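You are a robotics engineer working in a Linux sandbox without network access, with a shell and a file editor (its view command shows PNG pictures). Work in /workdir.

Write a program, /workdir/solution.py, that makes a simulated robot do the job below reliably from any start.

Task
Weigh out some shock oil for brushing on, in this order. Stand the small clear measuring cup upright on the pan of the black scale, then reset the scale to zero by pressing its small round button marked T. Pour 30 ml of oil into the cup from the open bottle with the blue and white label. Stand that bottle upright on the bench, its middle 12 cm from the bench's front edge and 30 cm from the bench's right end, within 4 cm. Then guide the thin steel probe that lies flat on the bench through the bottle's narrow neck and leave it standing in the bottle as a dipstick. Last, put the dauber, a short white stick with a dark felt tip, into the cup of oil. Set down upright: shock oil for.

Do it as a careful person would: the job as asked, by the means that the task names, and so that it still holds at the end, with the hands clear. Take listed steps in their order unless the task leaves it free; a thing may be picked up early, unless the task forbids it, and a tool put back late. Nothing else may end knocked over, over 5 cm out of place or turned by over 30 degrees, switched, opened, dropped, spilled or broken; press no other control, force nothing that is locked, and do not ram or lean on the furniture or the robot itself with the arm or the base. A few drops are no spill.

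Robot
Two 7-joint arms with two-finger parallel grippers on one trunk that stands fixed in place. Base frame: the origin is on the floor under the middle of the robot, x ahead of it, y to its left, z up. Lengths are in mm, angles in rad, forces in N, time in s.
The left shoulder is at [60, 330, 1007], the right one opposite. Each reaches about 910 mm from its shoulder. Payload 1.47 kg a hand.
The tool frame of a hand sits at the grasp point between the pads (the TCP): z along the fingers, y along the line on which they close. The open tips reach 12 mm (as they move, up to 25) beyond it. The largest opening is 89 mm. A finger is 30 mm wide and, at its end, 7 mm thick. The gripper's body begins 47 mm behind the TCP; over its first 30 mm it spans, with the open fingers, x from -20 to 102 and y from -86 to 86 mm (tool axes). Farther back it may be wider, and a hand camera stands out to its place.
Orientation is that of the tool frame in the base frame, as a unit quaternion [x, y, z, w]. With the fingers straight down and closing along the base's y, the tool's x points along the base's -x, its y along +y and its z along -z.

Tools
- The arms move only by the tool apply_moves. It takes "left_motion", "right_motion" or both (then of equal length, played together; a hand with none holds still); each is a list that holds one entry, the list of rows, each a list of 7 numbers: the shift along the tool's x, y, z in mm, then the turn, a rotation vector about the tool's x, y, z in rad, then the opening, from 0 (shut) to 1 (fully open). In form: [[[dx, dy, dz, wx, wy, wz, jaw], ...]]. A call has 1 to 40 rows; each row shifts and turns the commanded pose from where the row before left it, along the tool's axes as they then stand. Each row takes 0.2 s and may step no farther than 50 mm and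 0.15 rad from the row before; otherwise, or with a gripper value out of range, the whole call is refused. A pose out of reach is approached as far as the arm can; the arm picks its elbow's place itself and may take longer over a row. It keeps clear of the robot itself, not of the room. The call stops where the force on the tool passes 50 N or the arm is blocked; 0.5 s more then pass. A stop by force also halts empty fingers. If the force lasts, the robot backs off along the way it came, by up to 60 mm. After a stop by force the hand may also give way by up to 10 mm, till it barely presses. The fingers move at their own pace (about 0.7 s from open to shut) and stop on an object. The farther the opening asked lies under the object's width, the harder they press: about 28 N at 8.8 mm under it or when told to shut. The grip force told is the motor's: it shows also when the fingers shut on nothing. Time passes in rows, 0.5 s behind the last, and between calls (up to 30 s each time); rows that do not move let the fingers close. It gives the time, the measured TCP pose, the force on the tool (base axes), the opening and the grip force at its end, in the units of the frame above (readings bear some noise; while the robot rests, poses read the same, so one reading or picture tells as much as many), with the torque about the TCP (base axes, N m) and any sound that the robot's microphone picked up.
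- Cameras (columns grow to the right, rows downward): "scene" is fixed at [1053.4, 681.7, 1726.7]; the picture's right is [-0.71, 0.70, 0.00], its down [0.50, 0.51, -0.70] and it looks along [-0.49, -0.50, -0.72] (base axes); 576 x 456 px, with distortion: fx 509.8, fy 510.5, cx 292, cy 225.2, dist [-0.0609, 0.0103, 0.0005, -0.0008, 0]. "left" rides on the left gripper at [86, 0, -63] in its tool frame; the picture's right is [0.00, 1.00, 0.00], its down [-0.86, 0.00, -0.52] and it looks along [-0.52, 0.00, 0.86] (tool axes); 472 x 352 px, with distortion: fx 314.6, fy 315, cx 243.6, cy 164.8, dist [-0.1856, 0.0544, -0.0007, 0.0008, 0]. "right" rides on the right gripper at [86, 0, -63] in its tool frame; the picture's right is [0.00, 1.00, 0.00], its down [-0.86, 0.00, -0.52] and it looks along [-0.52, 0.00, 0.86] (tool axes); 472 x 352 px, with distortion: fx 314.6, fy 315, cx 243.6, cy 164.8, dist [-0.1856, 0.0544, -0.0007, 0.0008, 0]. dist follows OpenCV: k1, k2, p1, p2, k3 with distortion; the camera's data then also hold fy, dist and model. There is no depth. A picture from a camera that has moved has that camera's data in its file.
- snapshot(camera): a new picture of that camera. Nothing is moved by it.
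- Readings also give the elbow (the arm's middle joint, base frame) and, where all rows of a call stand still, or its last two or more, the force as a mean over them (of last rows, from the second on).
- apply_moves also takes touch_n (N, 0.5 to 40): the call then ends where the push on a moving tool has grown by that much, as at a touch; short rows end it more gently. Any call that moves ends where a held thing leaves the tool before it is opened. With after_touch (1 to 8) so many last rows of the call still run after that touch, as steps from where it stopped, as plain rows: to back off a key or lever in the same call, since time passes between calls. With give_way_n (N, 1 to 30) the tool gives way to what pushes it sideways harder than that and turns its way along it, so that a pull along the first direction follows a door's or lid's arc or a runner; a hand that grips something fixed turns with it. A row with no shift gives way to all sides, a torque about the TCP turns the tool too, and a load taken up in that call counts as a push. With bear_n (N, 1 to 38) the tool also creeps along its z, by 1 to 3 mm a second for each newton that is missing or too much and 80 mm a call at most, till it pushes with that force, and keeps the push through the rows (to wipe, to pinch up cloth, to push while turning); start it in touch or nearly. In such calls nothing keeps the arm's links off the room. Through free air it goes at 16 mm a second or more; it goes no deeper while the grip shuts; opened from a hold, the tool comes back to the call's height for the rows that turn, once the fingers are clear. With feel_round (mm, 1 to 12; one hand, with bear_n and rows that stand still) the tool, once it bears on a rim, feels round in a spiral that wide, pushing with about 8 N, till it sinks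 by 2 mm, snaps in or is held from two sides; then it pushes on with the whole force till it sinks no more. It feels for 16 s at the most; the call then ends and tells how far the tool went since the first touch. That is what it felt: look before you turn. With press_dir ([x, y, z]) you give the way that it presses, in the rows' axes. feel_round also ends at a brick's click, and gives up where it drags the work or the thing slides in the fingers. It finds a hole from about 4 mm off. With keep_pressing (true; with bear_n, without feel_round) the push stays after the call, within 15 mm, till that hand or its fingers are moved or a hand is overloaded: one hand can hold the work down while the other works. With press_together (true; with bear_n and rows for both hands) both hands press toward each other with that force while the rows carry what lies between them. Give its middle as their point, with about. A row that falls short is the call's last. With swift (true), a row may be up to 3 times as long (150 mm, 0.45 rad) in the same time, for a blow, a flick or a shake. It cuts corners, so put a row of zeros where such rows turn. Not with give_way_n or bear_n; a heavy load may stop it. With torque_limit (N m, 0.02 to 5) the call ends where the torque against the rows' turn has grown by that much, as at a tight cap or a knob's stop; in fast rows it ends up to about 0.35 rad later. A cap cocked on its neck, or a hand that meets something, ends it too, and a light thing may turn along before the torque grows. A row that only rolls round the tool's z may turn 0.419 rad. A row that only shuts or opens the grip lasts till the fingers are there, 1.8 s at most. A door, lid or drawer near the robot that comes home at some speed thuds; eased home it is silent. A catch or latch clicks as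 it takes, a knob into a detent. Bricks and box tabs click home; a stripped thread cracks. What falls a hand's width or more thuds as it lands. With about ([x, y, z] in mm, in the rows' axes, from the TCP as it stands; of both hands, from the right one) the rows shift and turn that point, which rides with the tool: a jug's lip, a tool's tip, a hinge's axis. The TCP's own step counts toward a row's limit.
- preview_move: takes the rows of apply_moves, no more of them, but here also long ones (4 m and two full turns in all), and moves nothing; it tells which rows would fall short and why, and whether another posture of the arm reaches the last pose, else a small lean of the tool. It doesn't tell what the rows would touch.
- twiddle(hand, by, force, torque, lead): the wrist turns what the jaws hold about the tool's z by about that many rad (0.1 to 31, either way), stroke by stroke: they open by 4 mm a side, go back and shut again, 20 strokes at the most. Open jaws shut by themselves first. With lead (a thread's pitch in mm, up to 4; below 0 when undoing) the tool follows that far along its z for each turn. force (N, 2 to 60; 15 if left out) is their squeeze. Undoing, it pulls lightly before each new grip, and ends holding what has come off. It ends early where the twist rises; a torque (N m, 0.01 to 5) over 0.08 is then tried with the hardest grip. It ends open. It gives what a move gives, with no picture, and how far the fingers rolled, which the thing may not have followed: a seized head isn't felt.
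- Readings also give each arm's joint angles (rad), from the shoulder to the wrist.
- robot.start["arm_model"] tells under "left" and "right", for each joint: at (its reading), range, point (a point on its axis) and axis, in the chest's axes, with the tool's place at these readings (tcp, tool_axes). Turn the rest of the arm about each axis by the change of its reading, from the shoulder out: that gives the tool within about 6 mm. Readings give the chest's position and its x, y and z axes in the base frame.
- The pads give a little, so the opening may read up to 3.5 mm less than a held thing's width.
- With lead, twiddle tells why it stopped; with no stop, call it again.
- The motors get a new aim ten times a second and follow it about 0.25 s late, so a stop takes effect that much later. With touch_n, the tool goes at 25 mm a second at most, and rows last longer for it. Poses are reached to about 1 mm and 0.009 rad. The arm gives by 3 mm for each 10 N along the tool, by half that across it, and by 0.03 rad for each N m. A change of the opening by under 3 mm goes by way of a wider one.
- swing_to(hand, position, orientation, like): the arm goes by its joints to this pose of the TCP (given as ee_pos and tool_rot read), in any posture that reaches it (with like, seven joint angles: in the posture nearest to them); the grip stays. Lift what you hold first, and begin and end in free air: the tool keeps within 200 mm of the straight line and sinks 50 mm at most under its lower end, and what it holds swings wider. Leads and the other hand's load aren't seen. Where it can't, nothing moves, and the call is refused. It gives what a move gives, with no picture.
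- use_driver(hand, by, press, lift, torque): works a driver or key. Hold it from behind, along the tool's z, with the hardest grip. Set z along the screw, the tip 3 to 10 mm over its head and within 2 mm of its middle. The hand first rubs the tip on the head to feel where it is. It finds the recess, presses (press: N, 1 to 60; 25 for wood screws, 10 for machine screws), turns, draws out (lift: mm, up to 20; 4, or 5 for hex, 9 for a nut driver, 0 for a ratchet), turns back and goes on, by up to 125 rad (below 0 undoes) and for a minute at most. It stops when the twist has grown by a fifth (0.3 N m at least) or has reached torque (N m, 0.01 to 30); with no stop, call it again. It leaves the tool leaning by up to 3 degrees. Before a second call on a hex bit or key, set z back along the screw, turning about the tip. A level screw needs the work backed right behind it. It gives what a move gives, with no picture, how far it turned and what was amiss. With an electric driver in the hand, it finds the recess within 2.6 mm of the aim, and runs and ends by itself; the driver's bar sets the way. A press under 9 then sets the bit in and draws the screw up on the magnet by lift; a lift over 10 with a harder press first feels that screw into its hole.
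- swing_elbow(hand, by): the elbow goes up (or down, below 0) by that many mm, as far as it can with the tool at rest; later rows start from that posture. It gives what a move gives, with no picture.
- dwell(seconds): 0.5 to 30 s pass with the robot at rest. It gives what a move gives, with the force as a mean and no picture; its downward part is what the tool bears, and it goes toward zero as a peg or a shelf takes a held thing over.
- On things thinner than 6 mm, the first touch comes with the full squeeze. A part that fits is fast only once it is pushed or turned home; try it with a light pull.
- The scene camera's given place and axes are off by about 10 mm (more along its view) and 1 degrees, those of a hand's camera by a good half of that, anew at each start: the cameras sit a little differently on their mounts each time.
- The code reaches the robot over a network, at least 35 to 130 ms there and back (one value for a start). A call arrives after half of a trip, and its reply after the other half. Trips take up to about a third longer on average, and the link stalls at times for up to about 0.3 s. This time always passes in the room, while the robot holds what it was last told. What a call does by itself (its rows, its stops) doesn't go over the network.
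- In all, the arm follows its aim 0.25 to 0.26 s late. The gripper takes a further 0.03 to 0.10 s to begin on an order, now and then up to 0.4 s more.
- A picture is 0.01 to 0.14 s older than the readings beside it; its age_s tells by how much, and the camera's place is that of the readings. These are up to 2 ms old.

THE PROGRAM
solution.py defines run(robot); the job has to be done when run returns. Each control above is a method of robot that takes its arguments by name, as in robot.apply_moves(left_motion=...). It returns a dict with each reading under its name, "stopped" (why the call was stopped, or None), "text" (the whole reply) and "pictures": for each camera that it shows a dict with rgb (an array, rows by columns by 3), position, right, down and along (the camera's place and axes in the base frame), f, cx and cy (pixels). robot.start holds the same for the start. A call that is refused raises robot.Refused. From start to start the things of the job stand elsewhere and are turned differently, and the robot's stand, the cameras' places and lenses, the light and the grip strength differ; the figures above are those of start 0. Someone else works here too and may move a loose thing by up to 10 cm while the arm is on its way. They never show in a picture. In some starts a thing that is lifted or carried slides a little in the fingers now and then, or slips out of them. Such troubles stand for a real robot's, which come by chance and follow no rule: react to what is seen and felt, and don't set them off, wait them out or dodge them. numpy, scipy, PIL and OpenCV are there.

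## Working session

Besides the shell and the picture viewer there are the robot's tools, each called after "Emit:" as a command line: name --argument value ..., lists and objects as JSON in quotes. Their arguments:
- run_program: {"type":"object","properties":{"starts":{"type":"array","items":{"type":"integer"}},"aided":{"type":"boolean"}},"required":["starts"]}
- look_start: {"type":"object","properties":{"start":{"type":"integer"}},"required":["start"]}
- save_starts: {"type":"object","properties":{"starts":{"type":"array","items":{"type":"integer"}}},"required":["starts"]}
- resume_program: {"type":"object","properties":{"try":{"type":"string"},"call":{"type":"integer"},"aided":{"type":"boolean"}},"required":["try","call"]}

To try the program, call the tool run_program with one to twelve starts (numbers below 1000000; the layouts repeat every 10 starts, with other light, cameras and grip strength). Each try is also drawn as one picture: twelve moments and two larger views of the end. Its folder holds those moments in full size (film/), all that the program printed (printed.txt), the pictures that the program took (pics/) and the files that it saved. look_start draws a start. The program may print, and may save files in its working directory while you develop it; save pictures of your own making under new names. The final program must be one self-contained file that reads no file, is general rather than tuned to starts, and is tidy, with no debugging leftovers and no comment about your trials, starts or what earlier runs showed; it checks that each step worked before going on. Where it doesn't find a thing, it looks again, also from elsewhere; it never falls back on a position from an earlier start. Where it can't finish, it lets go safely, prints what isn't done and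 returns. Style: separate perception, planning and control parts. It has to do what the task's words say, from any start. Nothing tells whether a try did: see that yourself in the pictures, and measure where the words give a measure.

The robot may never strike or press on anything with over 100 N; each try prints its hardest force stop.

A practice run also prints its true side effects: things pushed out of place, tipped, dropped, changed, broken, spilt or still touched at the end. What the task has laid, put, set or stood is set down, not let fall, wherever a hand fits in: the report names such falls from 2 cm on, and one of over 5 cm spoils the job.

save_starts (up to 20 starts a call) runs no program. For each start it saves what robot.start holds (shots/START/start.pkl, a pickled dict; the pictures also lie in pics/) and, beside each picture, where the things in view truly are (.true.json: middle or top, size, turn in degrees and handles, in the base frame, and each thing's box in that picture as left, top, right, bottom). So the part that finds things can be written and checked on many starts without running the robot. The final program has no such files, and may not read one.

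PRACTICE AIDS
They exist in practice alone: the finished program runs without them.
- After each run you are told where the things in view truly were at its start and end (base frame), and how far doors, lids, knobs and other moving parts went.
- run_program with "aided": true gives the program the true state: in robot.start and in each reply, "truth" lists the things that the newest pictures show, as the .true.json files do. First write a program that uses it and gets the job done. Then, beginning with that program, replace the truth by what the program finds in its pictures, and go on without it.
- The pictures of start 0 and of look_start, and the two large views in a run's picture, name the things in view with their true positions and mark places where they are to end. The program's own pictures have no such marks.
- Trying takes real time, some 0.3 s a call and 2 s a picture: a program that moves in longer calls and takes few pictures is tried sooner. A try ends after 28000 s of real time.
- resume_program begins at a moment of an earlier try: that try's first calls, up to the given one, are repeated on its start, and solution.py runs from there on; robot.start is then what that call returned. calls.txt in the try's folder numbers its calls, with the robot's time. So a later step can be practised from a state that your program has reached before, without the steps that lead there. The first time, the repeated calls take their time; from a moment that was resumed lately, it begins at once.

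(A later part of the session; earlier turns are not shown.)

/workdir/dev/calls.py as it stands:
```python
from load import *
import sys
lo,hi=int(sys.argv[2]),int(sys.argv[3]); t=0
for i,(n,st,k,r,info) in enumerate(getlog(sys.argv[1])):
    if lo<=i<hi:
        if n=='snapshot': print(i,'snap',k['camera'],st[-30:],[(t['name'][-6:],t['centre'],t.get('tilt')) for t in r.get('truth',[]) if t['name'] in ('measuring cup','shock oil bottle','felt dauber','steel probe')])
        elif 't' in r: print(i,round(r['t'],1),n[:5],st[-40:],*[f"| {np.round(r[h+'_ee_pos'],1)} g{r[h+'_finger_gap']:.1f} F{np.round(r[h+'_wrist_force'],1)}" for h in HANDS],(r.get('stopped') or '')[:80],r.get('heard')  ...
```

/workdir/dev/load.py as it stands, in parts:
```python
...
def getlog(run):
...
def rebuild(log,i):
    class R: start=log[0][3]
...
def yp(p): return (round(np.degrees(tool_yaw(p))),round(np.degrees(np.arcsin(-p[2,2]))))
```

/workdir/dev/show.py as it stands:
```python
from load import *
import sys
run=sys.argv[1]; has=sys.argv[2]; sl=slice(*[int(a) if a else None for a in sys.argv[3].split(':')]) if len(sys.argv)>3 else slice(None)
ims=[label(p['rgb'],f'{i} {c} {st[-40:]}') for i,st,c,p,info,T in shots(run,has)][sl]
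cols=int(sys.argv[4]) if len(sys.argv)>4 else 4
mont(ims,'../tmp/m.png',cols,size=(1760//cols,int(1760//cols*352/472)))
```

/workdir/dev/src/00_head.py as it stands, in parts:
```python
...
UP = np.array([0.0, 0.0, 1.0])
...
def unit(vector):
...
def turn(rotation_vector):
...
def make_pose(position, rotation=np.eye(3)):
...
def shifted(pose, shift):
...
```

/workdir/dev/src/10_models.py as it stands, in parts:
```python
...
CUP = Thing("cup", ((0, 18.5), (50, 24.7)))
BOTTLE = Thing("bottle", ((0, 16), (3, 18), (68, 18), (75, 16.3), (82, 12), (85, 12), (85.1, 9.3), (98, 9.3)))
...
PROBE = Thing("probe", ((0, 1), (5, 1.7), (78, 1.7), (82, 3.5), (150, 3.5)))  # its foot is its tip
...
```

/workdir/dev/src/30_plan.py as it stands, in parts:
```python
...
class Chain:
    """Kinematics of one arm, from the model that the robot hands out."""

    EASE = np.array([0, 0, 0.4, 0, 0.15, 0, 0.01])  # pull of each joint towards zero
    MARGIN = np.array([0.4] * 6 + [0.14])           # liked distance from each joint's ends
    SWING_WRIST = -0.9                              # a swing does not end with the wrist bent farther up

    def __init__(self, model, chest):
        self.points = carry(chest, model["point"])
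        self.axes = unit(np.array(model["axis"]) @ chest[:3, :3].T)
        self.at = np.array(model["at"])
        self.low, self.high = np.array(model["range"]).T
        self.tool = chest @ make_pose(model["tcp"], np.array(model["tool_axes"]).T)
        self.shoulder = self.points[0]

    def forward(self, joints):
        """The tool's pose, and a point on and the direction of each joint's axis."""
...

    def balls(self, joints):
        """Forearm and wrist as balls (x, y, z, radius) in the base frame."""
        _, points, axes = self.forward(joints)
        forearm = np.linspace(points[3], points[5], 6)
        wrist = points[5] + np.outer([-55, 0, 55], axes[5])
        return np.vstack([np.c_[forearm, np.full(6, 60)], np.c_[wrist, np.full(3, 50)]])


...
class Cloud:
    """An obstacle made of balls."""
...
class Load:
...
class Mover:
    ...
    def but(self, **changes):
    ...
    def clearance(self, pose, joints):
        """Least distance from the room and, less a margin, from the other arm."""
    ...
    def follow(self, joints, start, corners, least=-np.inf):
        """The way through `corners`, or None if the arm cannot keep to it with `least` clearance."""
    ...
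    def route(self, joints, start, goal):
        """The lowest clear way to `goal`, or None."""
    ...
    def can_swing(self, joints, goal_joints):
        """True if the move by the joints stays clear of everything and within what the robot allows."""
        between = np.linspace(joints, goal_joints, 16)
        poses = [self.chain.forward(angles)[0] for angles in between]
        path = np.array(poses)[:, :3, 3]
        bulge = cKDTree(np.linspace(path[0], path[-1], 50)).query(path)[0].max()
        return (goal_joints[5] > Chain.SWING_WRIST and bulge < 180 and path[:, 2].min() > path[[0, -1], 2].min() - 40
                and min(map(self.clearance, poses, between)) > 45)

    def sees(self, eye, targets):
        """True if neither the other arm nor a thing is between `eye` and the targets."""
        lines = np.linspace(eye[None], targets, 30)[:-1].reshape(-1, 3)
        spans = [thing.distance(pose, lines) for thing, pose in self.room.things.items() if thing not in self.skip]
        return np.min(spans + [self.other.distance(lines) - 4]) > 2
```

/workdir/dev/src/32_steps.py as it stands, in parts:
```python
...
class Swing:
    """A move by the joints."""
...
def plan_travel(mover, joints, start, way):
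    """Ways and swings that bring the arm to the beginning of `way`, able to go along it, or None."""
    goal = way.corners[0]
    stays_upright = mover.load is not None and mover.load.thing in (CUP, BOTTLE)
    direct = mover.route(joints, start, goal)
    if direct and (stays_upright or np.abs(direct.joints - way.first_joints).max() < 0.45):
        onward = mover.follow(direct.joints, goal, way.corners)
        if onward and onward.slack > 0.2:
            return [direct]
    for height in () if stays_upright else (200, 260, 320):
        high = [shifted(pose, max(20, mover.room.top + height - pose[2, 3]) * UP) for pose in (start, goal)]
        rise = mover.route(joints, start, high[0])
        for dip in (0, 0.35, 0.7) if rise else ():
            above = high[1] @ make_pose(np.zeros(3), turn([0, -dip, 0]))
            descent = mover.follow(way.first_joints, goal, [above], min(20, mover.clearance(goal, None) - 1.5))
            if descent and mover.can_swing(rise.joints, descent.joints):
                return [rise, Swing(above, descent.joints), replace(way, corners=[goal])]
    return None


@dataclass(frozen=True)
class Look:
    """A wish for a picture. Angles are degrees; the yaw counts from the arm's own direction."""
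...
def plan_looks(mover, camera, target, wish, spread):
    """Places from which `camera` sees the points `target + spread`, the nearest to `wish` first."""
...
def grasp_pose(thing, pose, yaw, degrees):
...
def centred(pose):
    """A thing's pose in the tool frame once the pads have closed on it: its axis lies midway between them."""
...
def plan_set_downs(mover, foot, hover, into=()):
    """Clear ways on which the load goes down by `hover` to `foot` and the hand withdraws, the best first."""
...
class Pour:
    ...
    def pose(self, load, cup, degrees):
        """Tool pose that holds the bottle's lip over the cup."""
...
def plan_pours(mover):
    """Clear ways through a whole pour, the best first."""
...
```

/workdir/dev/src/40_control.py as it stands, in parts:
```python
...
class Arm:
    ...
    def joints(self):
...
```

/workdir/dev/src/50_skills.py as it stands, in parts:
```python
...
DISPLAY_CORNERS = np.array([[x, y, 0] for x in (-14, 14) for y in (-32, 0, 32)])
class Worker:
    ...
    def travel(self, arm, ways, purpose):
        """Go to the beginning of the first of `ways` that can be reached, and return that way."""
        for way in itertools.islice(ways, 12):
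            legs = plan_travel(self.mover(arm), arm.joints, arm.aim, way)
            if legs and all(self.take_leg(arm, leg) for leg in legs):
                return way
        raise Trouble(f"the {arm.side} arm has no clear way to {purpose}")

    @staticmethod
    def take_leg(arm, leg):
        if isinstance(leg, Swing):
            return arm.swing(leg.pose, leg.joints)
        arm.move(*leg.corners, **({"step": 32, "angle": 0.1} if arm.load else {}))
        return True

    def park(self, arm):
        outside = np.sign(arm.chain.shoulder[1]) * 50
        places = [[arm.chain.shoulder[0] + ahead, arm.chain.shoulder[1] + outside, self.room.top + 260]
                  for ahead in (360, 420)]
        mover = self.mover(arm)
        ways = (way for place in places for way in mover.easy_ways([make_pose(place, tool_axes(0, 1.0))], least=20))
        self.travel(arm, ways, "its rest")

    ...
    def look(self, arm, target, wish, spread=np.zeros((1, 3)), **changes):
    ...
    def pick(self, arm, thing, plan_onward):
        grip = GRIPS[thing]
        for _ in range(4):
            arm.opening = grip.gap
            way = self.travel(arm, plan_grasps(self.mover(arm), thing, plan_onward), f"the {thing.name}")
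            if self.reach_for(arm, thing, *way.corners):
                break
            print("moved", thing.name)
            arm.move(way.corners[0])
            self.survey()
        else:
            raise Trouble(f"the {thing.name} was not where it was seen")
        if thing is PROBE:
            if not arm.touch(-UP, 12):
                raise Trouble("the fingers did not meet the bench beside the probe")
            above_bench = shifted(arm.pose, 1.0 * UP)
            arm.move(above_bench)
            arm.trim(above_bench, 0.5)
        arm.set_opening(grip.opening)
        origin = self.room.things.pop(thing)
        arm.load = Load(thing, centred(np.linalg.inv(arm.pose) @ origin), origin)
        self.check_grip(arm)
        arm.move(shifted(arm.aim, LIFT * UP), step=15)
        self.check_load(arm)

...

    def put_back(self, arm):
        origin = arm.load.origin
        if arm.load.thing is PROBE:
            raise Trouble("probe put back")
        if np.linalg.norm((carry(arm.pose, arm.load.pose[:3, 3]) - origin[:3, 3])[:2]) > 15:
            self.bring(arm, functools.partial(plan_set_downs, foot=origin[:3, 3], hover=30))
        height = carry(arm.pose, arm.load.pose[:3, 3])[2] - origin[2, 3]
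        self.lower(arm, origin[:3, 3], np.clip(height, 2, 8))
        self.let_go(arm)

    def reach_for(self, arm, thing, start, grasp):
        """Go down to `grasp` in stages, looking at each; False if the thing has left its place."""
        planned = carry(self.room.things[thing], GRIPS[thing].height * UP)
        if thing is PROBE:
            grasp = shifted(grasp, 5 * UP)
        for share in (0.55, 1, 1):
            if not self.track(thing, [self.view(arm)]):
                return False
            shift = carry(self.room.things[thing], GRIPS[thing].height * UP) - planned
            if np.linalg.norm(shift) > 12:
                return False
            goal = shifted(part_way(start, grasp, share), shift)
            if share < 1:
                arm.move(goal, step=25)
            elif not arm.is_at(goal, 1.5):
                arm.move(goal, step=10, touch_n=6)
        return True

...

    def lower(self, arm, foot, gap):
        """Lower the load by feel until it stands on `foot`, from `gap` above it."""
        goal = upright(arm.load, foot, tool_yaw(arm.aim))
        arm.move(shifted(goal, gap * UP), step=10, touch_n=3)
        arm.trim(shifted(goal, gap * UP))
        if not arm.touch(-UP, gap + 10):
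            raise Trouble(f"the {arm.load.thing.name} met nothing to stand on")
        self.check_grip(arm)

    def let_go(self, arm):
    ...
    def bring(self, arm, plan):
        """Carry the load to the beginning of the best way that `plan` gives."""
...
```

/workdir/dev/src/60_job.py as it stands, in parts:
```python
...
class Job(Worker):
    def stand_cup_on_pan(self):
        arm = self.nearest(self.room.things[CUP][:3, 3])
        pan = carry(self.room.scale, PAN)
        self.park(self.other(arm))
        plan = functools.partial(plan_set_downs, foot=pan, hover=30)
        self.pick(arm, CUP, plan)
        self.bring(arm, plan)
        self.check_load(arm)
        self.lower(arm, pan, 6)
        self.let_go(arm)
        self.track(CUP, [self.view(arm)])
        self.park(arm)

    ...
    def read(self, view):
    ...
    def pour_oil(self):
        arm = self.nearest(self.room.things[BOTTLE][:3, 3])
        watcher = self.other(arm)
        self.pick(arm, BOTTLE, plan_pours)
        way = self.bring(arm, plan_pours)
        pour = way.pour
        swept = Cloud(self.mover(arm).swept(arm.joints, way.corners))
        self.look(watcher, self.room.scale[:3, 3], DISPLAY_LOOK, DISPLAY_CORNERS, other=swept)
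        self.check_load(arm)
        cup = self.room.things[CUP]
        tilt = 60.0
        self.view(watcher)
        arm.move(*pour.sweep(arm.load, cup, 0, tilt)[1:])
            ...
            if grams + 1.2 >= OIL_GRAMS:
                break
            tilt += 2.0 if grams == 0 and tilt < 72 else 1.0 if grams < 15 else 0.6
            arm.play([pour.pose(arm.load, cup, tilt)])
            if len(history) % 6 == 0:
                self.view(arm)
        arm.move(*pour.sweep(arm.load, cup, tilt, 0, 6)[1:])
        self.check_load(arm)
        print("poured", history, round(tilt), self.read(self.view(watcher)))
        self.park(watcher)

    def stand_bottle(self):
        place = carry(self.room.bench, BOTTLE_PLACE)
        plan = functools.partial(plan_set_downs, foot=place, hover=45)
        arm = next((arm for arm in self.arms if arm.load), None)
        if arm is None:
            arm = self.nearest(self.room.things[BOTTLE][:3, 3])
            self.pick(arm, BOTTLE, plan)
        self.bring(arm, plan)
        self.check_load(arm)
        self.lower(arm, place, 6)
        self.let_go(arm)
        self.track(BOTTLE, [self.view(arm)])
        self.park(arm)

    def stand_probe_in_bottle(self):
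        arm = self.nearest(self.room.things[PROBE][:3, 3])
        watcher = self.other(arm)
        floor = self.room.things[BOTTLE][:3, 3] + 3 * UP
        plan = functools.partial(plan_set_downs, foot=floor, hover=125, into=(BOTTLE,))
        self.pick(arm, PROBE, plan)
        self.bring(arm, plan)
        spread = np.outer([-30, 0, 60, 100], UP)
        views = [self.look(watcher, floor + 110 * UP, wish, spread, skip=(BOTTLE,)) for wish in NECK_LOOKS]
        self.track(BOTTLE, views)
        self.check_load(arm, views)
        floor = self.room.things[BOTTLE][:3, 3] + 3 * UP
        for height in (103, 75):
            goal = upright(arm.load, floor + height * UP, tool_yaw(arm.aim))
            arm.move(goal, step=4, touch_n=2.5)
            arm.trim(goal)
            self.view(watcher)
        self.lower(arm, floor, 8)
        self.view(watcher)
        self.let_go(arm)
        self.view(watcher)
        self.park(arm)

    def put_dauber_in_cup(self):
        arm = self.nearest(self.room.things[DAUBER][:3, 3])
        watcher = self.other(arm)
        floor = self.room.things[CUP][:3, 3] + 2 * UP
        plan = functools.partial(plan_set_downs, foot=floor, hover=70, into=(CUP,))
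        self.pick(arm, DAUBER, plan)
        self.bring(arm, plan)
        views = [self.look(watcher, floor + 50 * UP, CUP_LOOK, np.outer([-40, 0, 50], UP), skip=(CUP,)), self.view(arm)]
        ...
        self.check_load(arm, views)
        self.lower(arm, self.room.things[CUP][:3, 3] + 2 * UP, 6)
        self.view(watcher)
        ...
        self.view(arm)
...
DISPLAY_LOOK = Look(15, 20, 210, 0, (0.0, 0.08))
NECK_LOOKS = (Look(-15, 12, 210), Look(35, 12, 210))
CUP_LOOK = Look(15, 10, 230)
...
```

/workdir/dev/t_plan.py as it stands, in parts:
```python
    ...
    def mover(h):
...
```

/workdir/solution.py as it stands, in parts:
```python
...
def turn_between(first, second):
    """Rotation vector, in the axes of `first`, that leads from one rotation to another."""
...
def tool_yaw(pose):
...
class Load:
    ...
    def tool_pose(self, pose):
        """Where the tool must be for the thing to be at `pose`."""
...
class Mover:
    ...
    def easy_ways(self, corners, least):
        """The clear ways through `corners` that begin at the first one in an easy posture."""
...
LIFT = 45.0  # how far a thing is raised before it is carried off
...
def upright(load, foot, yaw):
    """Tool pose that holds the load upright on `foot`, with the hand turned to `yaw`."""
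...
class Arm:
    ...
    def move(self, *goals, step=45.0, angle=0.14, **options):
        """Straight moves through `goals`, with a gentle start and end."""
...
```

View /workdir/runs/011_start2/film.png

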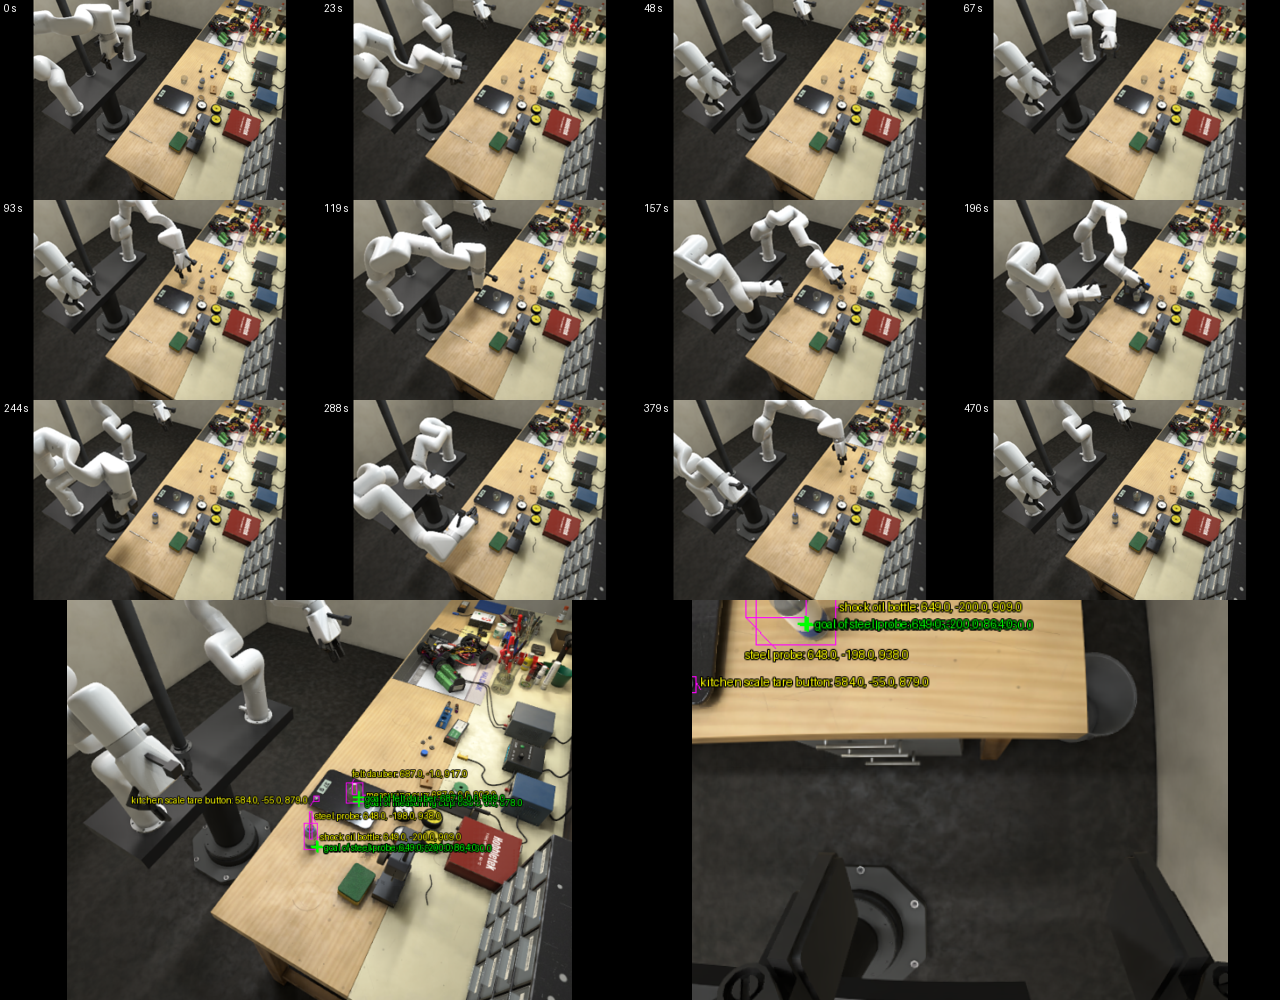

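```bash
cd /workdir/dev; python show.py 11.2 stand_probe : 4; cp ../tmp/m.png ../tmp/m1.png; python show.py 11.2 put_dauber -8: 4
```

```text
(no output)
```

View /workdir/tmp/m1.png

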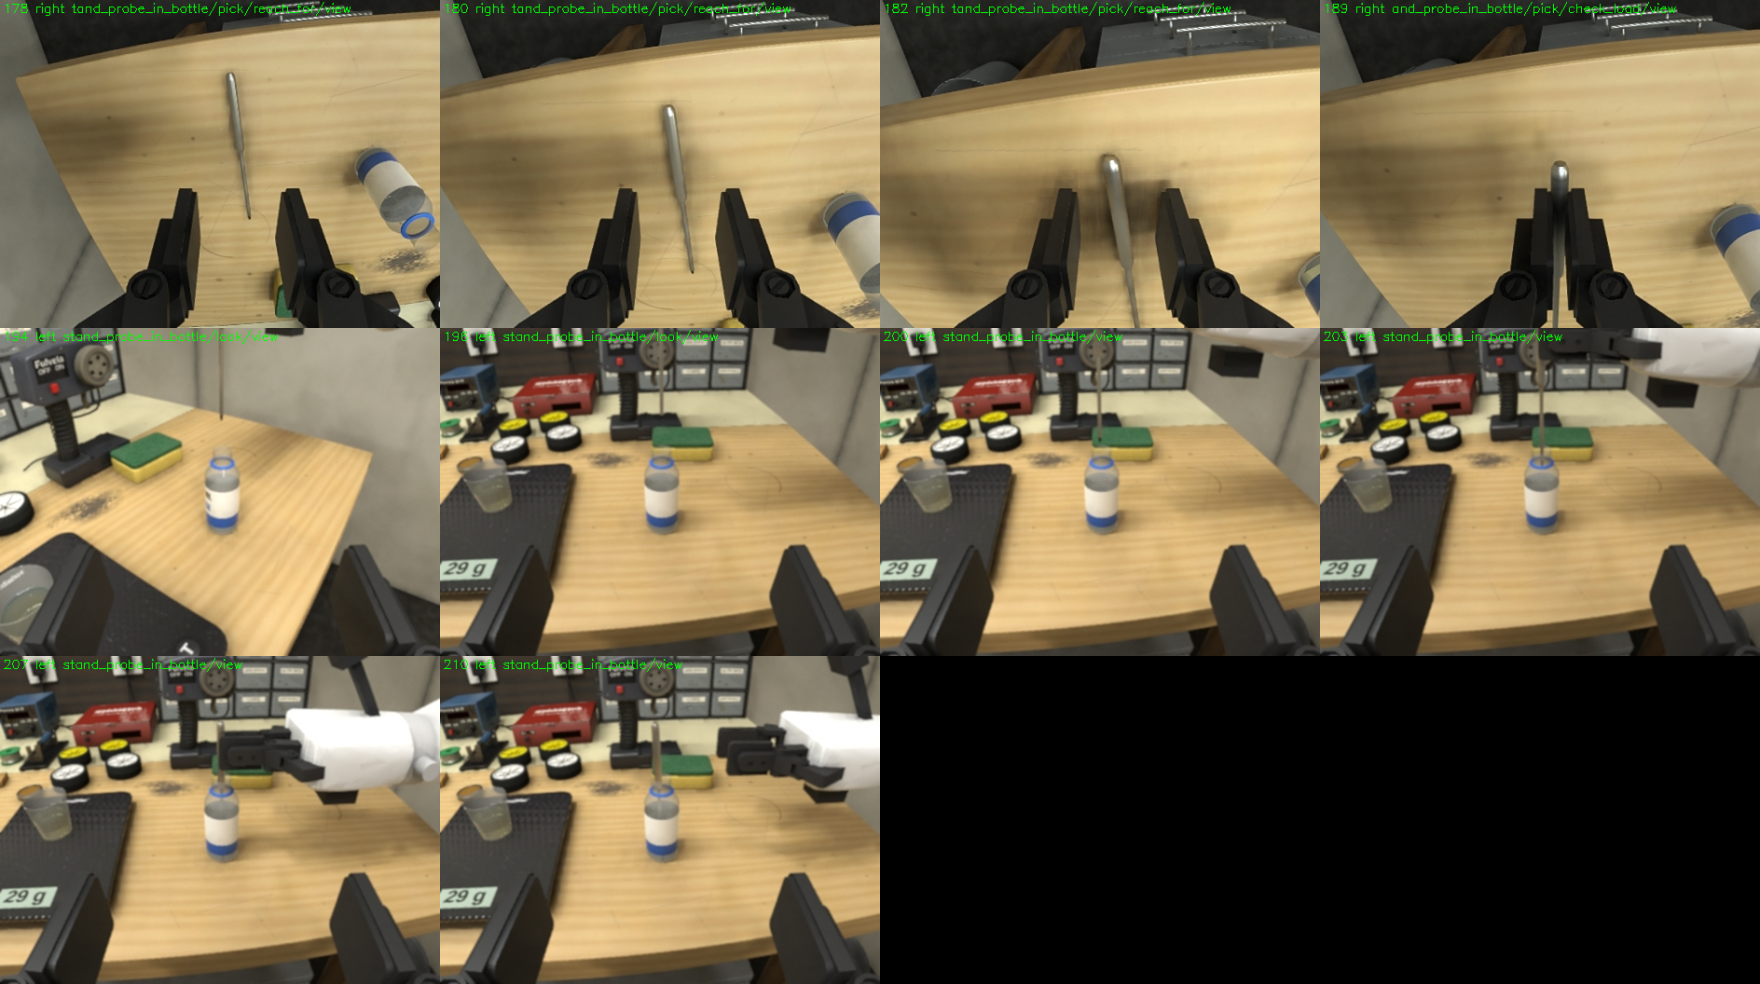

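View /workdir/tmp/m.png

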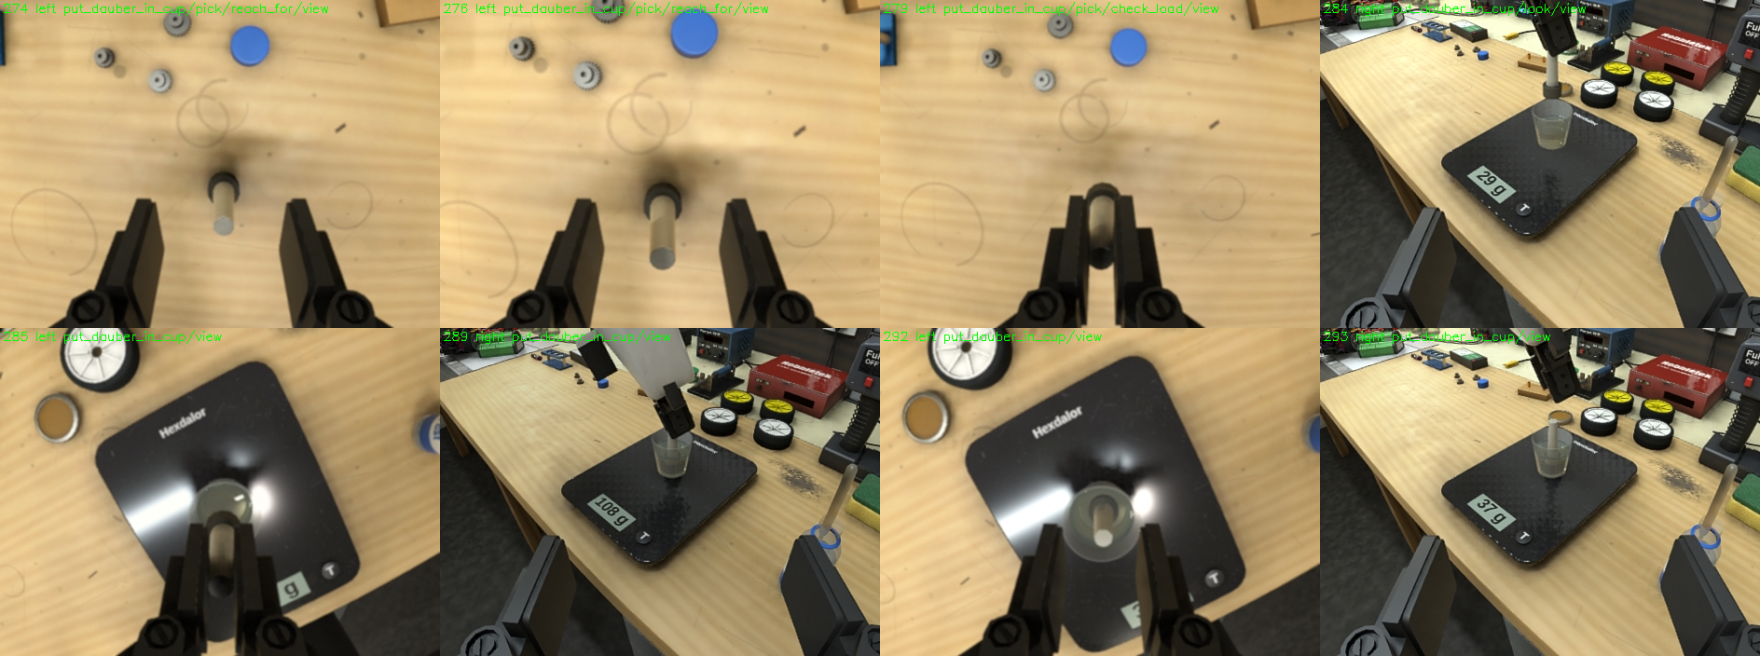

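```bash
cd /workdir/dev; python - <<'E'
from load import *
for run in ('11.2','11.6'):
    log=getlog(run); last=''
    for i,(n,st,k,r,info) in enumerate(log):
        if st and 'recover' in st and 'recover' not in last: print(run,i,last,'->',st)
        last=st or ''
    print(len(log))
E
python calls.py 11.6 224 240
```

```text
11.2 225 put_dauber_in_cup/bring/travel/<genexpr>/take_leg/move/play -> recover/put_back/bring/travel/<genexpr>/take_leg/move/play
11.2 254 put_dauber_in_cup/bring/travel/<genexpr>/take_leg/move/play -> recover/put_back/bring/travel/<genexpr>/take_leg/move/play
298
11.6 76 reset_scale/look/view -> recover/move/play
11.6 100 pour_oil/bring/travel/<genexpr>/take_leg/move/play -> recover/put_back/bring/travel/<genexpr>/take_leg/move/play
234
224 340.3 apply stand_probe_in_bottle/pick/move/play | [ 420.   379.8 1120.1] g69.4 F[-0.3 -1.   0. ] | [ 627.6 -320.2  885.7] g33.7 F[ 0.2 -0.1  0.9]  
225 341.0 apply stand_probe_in_bottle/pick/trim/play | [ 420.   379.8 1120.1] g69.4 F[ 0.8  1.  -1. ] | [ 628.5 -319.7  885.7] g33.7 F[0.1 0.3 1.1]  
226 342.2 apply nd_probe_in_bottle/pick/set_opening/play | [ 420.   379.8 1120.1] g69.4 F[-0.1 -0.8  0.1] | [ 628.5 -319.7  885.7] g6.9 F[-0.3  0.3 -0.5]  
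227 343.9 apply stand_probe_in_bottle/pick/move/play | [ 420.   379.8 1120.1] g69.4 F[ 1.  -0.2  1.3] | [ 628.8 -319.7  931.3] g6.9 F[ 0.4  0.1 -1.3]  
228 snap right in_bottle/pick/check_load/view [('ng cup', [737.0, -1.0, 903.0], 0), ('bottle', [701.0, -201.0, 909.0], 0), (' probe', [675.0, -326.0, 909.0], 90), ('dauber', [693.0, 438.0, 895.0], 0)]
229 347.8 apply ring/travel/<genexpr>/take_leg/move/play | [ 420.   379.8 1120.1] g69.4 F[ 0.2 -0.1  0.1] | [ 628.8 -320.8 1060.4] g6.9 F[-0.2  0.3 -0.6]  
230 349.4 apply ring/travel/<genexpr>/take_leg/move/play | [ 420.   379.8 1120.1] g69.4 F[-0.3 -0.3  0.2] | [ 629.3 -320.3 1079.8] g6.9 F[-0.1 -0.1 -0.4]  
231 352.2 apply ring/travel/<genexpr>/take_leg/move/play | [ 420.   379.9 1120.1] g69.4 F[ 0.6 -0.4 -0.1] | [ 628.8 -320.4 1099.6] g6.9 F[-0.7 -0.6  0. ]  
232 354.7 apply ring/travel/<genexpr>/take_leg/move/play | [ 420.   379.8 1120.1] g69.4 F[-0.2 -0.3  0.7] | [ 628.6 -320.9 1119.7] g6.9 F[-0.5  0.   0. ]  
233 358.1 apply ring/travel/<genexpr>/take_leg/move/play | [ 420.   379.8 1120.1] g69.4 F[-0.2  0.4  0.5] | [ 628.5 -320.7 1140.3] g6.9 F[-0.2  0.5  0.5]  
```

```bash
cd /workdir/dev; cat > t_f.py <<'E'
from load import *
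def why(w,arm,ways,n=14):
    m=w.mover(arm); print('start',yp(arm.pose),arm.pose[:3,3],arm.joints,'cl',m.clearance(arm.pose,arm.joints))
    k=-1
    for k,way in enumerate(itertools.islice(ways,n)):
        goal=way.corners[0]; d=m.route(arm.joints,arm.aim,goal)
        out=[]
        for height in (200,260,320):
            high=[shifted(p,max(20,m.room.top+height-p[2,3])*UP) for p in (arm.aim,goal)]
            rise=m.route(arm.joints,arm.aim,high[0])
            for dip in (0,.35,.7):
                above=high[1]@make_pose(np.zeros(3),turn([0,-dip,0])); de=m.follow(way.first_joints,goal,[above],min(20,m.clearance(goal,None)-1.5))
                if rise and de:
                    B=np.linspace(rise.joints,de.joints,16); P=[m.chain.forward(a)[0] for a in B]; path=np.array(P)[:,:3,3]
                    out.append('%.1f/%d/%d/%d'%(de.joints[5],cKDTree(np.linspace(path[0],path[-1],50)).query(path)[0].max(),path[:,2].min()-path[[0,-1],2].min(),min(map(m.clearance,P,B))))
                else: out.append('r' if not rise else 'd')
        legs=plan_travel(m,arm.joints,arm.aim,way)
        print(k,yp(goal),goal[:3,3].round(),way.first_joints,'direct',d and d.joints,out,legs and [getattr(l,'joints').round(2).tolist() for l in legs[:2]])
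    print('n',k+1)
if __name__=='__main__':
    log=getlog('11.2'); w=rebuild(log,224); L,R=w.arms; floor=w.room.things[CUP][:3,3]+2*UP
    print(yp(L.pose),L.pose[:3,3])
    why(w,R,plan_looks(w.mover(R).but(skip=(CUP,)),R.camera,floor+50*UP,CUP_LOOK,np.outer([-40,0,50],UP)),5)
    log=getlog('11.6'); w=rebuild(log,99); L,R=w.arms
    print(yp(L.pose),L.pose[:3,3]); way=plan_pours(w.mover(L))[0]; print(np.degrees([way.pour.yaw,way.pour.azimuth]))
    swept=Cloud(w.mover(L).swept(L.joints,way.corners))
    why(w,R,plan_looks(w.mover(R).but(other=swept),R.camera,w.room.scale[:3,3],DISPLAY_LOOK,DISPLAY_CORNERS),5)
    w=rebuild(log,229); L,R=w.arms; floor=w.room.things[BOTTLE][:3,3]+3*UP; R.load=Load(PROBE,centred(np.linalg.inv(grasp_pose(PROBE,make_pose([0,0,0],turn([0,-np.pi/2,0])),np.pi,90))@make_pose([0,0,0],turn([0,-np.pi/2,0]))),None); w.room.things.pop(PROBE,None)
    why(w,R,plan_set_downs(w.mover(R),floor,125,(BOTTLE,)),8)
E
python t_f.py
```

```text
(-28, 68) [ 688.8   -1.9 1030.9]
start (0, 57) [ 419.7 -380.2 1120.1] [-0.12 -0.83 -0.05  2.5   0.07  0.91 -0.2 ] cl 233.08580078557924
n 0
(-51, 27) [744.9  64.8 964.7]
[-51.04 -96.04]
start (0, 25) [ 484.2 -332.5 1024.4] [-1.19 -0.7   0.75  2.89 -0.99 -0.84  1.05] cl 149.09120064903576
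0 (60, 10) [ 543. -161. 1018.] [-0.15  0.39 -0.03  2.25 -1.34 -1.26  0.5 ] direct [-1.08  0.65  0.99  2.27 -1.58 -0.8   0.42] ['-1.2/68/0/139', '-1.0/73/0/160', '-1.0/90/0/161', '-1.2/52/0/187', '-1.1/62/0/220', '-1.2/80/0/221', '-1.2/48/0/236', '-1.1/62/0/280', '-1.4/85/0/281'] None
1 (95, 20) [ 646. -129. 1007.] [-0.18  0.58  0.19  1.51  1.12  1.44 -2.06] direct None ['1.5/215/-46/107', '1.4/225/-11/149', '1.4/236/0/147', '1.5/253/-43/171', '1.5/268/-8/179', '1.6/288/0/176', '1.6/292/-35/238', '1.6/317/-4/255', '1.9/369/0/259'] None
2 (95, 10) [ 648. -149.  983.] [-0.27  0.69  0.23  1.51  1.21  1.53 -2.18] direct None ['1.6/217/-68/81', '1.5/224/-26/129', '1.4/234/-2/159', '1.6/253/-68/141', '1.6/265/-25/191', '1.6/281/0/215', '1.7/289/-59/212', '1.6/309/-17/259', '1.7/339/0/265'] None
3 (75, 10) [ 587. -179. 1018.] [-0.21  0.2   0.07  2.11  1.51  1.35 -2.29] direct [-0.74  0.86  0.76  1.62 -2.1  -1.04  0.95] ['1.4/190/-89/65', '1.2/183/-36/123', '1.1/180/-5/153', '1.4/217/-80/131', '1.2/216/-31/188', '1.2/219/-3/216', '1.4/246/-69/205', '1.3/251/-23/257', '1.4/262/0/278'] None
4 (95, 20) [ 649. -157. 1048.] [-0.23  0.55  0.18  1.44  1.1   1.53 -2.  ] direct None ['1.5/224/-41/111', '1.5/233/-5/154', '1.5/242/0/170', '1.6/262/-45/169', '1.6/276/-9/209', '1.6/293/0/220', '1.7/301/-36/236', '1.7/326/-5/267', '1.9/376/0/271'] None
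n 5
start (172, 90) [ 628.8 -320.8 1060.4] [-0.16  0.34  0.23  1.35 -0.08  1.47 -2.94] cl 139.10491583164756
0 (86, 0) [ 700. -223. 1110.] [-0.41  0.69  0.28  1.3   1.36  1.63 -1.96] direct None ['1.6/74/-31/17', '1.6/45/-15/58', '1.6/20/-2/97', '1.6/72/-45/26', '1.6/45/-29/59', '1.6/22/-14/97', 'r', 'r', 'r'] [[-0.16, 0.35, 0.23, 1.28, -0.08, 1.53, -2.93], [-0.31, 0.62, 0.18, 1.14, 1.11, 1.58, -1.77]]
1 (26, 0) [ 681. -211. 1110.] [-0.04  0.33  0.01  2.17 -0.59 -1.01  0.34] direct [-0.31  0.02  0.42  2.13  2.55  0.66 -2.66] ['-1.0/134/-17/49', '-0.5/166/0/59', 'd', '-1.0/145/-27/49', '-0.5/173/0/59', 'd', 'r', 'r', 'r'] [[-0.16, 0.35, 0.23, 1.28, -0.08, 1.53, -2.93], [-0.17, 0.17, 0.06, 1.92, -1.4, -0.54, 1.15]]
2 (41, 0) [ 684. -216. 1110.] [-0.12  0.49 -0.06  1.88 -1.04 -1.14  0.66] direct [-0.41  0.1   0.41  2.08  2.11  0.89 -2.38] ['-1.1/184/-5/49', '-0.9/222/0/59', '-1.1/295/0/97', '-1.1/195/-9/49', '-0.9/232/0/59', '-1.1/313/0/97', 'r', 'r', 'r'] None
3 (11, 0) [ 679. -205. 1110.] [ 0.2   0.27  0.    2.28 -0.   -0.98  0.  ] direct None ['-0.9/103/-27/43', '-0.3/60/-11/59', '0.3/28/-1/97', '-0.9/102/-40/45', '-0.3/59/-23/59', '0.3/27/-9/97', 'r', 'r', 'r'] [[-0.16, 0.35, 0.23, 1.28, -0.08, 1.53, -2.93], [0.2, 0.02, 0.0, 2.23, -0.0, -0.33, 0.0]]
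4 (-4, 0) [ 679. -200. 1110.] [ 0.44  0.33 -0.01  2.17  0.59 -1.01 -0.33] direct None ['-1.0/103/-18/41', '-0.5/118/0/59', 'd', '-1.0/109/-28/43', '-0.5/140/-1/59', 'd', 'r', 'r', 'r'] [[-0.16, 0.35, 0.23, 1.28, -0.08, 1.53, -2.93], [0.57, 0.17, -0.06, 1.92, 1.4, -0.54, -1.15]]
5 (-19, 0) [ 680. -194. 1110.] [ 0.52  0.49  0.06  1.88  1.04 -1.14 -0.66] direct None ['-1.1/133/-4/49', '-0.9/164/0/59', '-1.1/258/0/94', '-1.1/149/-9/49', '-0.9/188/0/59', '-1.1/283/0/97', 'r', 'r', 'r'] [[-0.16, 0.35, 0.23, 1.28, -0.08, 1.53, -2.93], [0.49, 0.39, 0.14, 1.58, 1.66, -0.89, -1.34]]
6 (-34, 0) [ 683. -189. 1110.] [ 0.65  0.71 -0.02  1.45  1.38 -1.27 -0.94] direct None ['-1.3/171/0/49', '-1.2/214/0/59', 'd', '-1.3/189/-2/49', '-1.2/236/0/59', 'd', 'r', 'r', 'r'] None
7 (-64, 0) [ 691. -181. 1110.] [ 0.81  0.69 -0.28  1.29 -1.36  1.63  1.96] direct None ['1.6/45/-40/49', '1.6/33/-20/59', '1.6/22/-3/96', '1.6/58/-54/49', '1.6/41/-35/59', '1.6/25/-18/97', 'r', 'r', 'r'] [[-0.16, 0.35, 0.23, 1.28, -0.08, 1.53, -2.93], [0.71, 0.62, -0.18, 1.14, -1.11, 1.58, 1.77]]
n 8
```

```bash
cd /workdir/dev; cat > ed.py <<'E'
def sub(f,a,b):
    s=open(f).read(); assert s.count(a)==1,(f,a,s.count(a)); open(f,'w').write(s.replace(a,b))
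def between(f,a,b,new):
    s=open(f).read(); i=s.index(a); j=s.index(b,i) if b else len(s); open(f,'w').write(s[:i]+new+s[j:])
E
python - <<'E'
from ed import *
sub('src/30_plan.py','''    SWING_WRIST = -0.9                              # a swing does not end with the wrist bent farther up
''','')
sub('src/30_plan.py','''    def balls(self, joints):
        """Forearm and wrist''','''    @staticmethod
    def is_folded(joints):
        """True if the wrist bends the hand's camera nearer to the forearm than a swing allows."""
        return -joints[5] * np.cos(joints[6]) > 0.9

    def balls(self, joints):
        """Forearm and wrist''')
sub('src/30_plan.py','''        return (goal_joints[5] > Chain.SWING_WRIST and bulge < 180 and path[:, 2].min() > path[[0, -1], 2].min() - 40
                and min(map(self.clearance, poses, between)) > 45)
''','''        sag = path[[0, -1], 2].min() - path[:, 2].min()
        return (bulge < 180 and sag < 40 and not any(map(Chain.is_folded, between))
                and min(map(self.clearance, poses, between)) > 45)

    def way_up(self, joints, pose, height):
        """The way from `pose` to where a swing can begin or end, `height` above the bench, or None."""
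        high = shifted(pose, max(20, self.room.top + height - pose[2, 3]) * UP)
        least = min(20, self.clearance(pose, joints) - 1.5)
        for dip in (0, 0.35, 0.7):
            way = self.follow(joints, pose, [high @ make_pose(np.zeros(3), turn([0, -dip, 0]))], least)
            if way and not Chain.is_folded(way.joints):
                return way
        return None
''')
sub('src/30_plan.py','''        lines = np.linspace(eye[None], targets, 30)[:-1].reshape(-1, 3)
''','''        lines = np.linspace(eye[None], targets + 30 * unit(eye - targets), 30).reshape(-1, 3)
''')
between('src/32_steps.py','''    stays_upright = mover''','@dataclass(frozen=True)\nclass Look','''    stays_upright = mover.load is not None and mover.load.thing in (CUP, BOTTLE)
    direct = mover.route(joints, start, goal)
    onward = direct and mover.follow(direct.joints, goal, way.corners)
    straight = [direct] if onward and onward.slack > 0.2 else None
    if stays_upright or straight and np.abs(direct.joints - way.first_joints).max() < 0.45:
        return straight
    for height in (200, 260, 320):
        rise = mover.way_up(joints, start, height)
        descent = rise and mover.way_up(way.first_joints, goal, height)
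        if descent and mover.can_swing(rise.joints, descent.joints):
            return [rise, Swing(descent.corners[0], descent.joints), replace(way, corners=[goal])]
    return straight


''')
f='src/60_job.py'
sub(f,'''        self.pick(arm, BOTTLE, plan_pours)
''','''        self.park(watcher)
        self.pick(arm, BOTTLE, plan_pours)
''')
sub(f,"Look(-15, 12, 210), Look(35, 12, 210)","Look(-15, 25, 200), Look(35, 25, 200)")
sub(f,'''        spread = np.outer([-30, 0, 60, 100], UP)
        views = [self.look(watcher, floor + 110 * UP, wish, spread, skip=(BOTTLE,)) for wish in NECK_LOOKS]
''','''        spread = np.outer([-30, 0, 50], UP)
        views = [self.look(watcher, floor + 110 * UP, wish, spread, skip=(BOTTLE,)) for wish in NECK_LOOKS]
''')
E
python t_f.py | cut -c1-60,250-500
```

```text
(-28, 68) [ 688.8   -1.9 1030.9]
start (0, 57) [ 419.7 -380.2 1120.1] [-0.12 -0.83 -0.05  2.5
0 (43, 10) [ 579. -100.  957.] [ 0.14  0.49  0.    2.41 -0.60/8'] [[-0.13, -0.82, -0.04, 2.44, 0.07, 0.96, -0.19], [0.05, 0.09, 0.01, 2.09, -1.62, -0.58, 1.24]]
1 (43, 22) [585. -94. 987.] [ 0.08  0.26  0.03  2.37 -0.86 -, 2.5, 0.17, -0.53, -0.97]]
2 (28, 10) [557. -69. 957.] [ 0.48  0.44 -0.    2.54  0.   -.23, 0.15]]
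3 (43, 10) [ 557. -120.  976.] [ 0.08  0.39  0.    2.51 -0.70/27'] [[-0.13, -0.82, -0.04, 2.44, 0.07, 0.96, -0.19], [0.02, 0.01, -0.01, 2.19, -1.61, -0.62, 1.2]]
4 (28, 22) [565. -64. 987.] [ 0.48  0.16 -0.    2.55  0.   -
n 5
(-51, 27) [744.9  64.8 964.7]
[-51.04 -96.04]
start (0, 25) [ 484.2 -332.5 1024.4] [-1.19 -0.7   0.75  2.8
0 (60, 10) [ 543. -161. 1018.] [-0.15  0.39 -0.03  2.25 -1.3.1/62/0/280', '-1.4/85/0/281'] [[-1.11, -0.74, 0.6, 2.78, -1.23, -0.78, 1.25], [-0.07, 0.19, -0.09, 1.98, -1.84, -1.01, 1.16]]
1 (95, 20) [ 646. -129. 1007.] [-0.18  0.58  0.19  1.51  1.1] None
2 (95, 10) [ 648. -149.  983.] [-0.27  0.69  0.23  1.51  1.25'] None
3 (75, 10) [ 587. -179. 1018.] [-0.21  0.2   0.07  2.11  1.59/205', '1.3/251/-23/257', '1.4/262/0/278'] [[-0.74, 0.86, 0.76, 1.62, -2.1, -1.04, 0.95]]
4 (95, 20) [ 649. -157. 1048.] [-0.23  0.55  0.18  1.44  1.1 None
n 5
start (172, 90) [ 628.8 -320.8 1060.4] [-0.16  0.34  0.23  1
0 (86, 0) [ 700. -223. 1110.] [-0.41  0.69  0.28  1.3   1.36
1 (26, 0) [ 681. -211. 1110.] [-0.04  0.33  0.01  2.17 -0.59, -0.2, 0.43, -2.81], [-0.17, 0.17, 0.06, 1.92, -1.4, -0.54, 1.15]]
2 (41, 0) [ 684. -216. 1110.] [-0.12  0.49 -0.06  1.88 -1.04.21, -0.14, 0.23, 2.16, -0.2, 0.43, -2.81], [-0.13, 0.45, -0.07, 1.86, -1.07, -1.12, 0.72]]
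3 (11, 0) [ 679. -205. 1110.] [ 0.2   0.27  0.    2.28 -0.  2.81], [0.2, 0.02, 0.0, 2.23, -0.0, -0.33, 0.0]]
4 (-4, 0) [ 679. -200. 1110.] [ 0.44  0.33 -0.01  2.17  0.5906, 1.92, 1.4, -0.54, -1.15]]
5 (-19, 0) [ 680. -194. 1110.] [ 0.52  0.49  0.06  1.88  1.0.81], [0.52, 0.45, 0.07, 1.86, 1.07, -1.12, -0.72]]
6 (-34, 0) [ 683. -189. 1110.] [ 0.65  0.71 -0.02  1.45  1.3 1.42, 1.39, -1.26, -1.0]]
7 (-64, 0) [ 691. -181. 1110.] [ 0.81  0.69 -0.28  1.29 -1.3
n 8
```

```bash
cd /workdir/dev; python - <<'E'
from ed import *
f='src/50_skills.py'
sub(f,'''        origin = self.room.things.pop(thing)
        arm.load = Load(thing, centred(np.linalg.inv(arm.pose) @ origin), origin)
''','''        held = centred(np.linalg.inv(arm.pose) @ self.room.things.pop(thing))
        arm.load = Load(thing, held, arm.pose @ held)
''')
between(f,'    def put_back(','    def reach_for','''    def put_back(self, arm):
        goal = arm.load.tool_pose(arm.load.origin)
        if np.linalg.norm((goal - arm.pose)[:2, 3]) > 15 or np.linalg.norm(turn_between(arm.pose, goal)) > 0.5:
            self.bring(arm, lambda mover: mover.easy_ways([shifted(goal, LIFT * UP)], least=4))
        self.lower(arm, goal, np.clip(arm.pose[2, 3] - goal[2, 3], 2, 8))
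        self.let_go(arm)

''')
between(f,'    def lower(','        arm.move(shifted(goal, gap * UP), step=10','''    def stand(self, arm, foot, gap=6.0):
        self.lower(arm, upright(arm.load, foot, tool_yaw(arm.aim)), gap)

    def lower(self, arm, goal, gap):
        """Lower the load by feel, from `gap` above the tool pose `goal`, until it rests."""
''')
f='src/60_job.py'
s=open(f).read()
s=s.replace("self.lower(arm, pan, 6)","self.stand(arm, pan)").replace("self.lower(arm, place, 6)","self.stand(arm, place)").replace("self.lower(arm, floor, 8)","self.stand(arm, floor, 8)").replace("self.lower(arm, self.room.things[CUP][:3, 3] + 2 * UP, 6)","self.stand(arm, self.room.things[CUP][:3, 3] + 2 * UP)")
s=s.replace('''print("poured", history, round(tilt)''','''print("poured", history[-4:], round(tilt)''')
open(f,'w').write(s)
E
cat src/*.py dbg.py stub.py > ../solution.py
```

```text
(no output)
```

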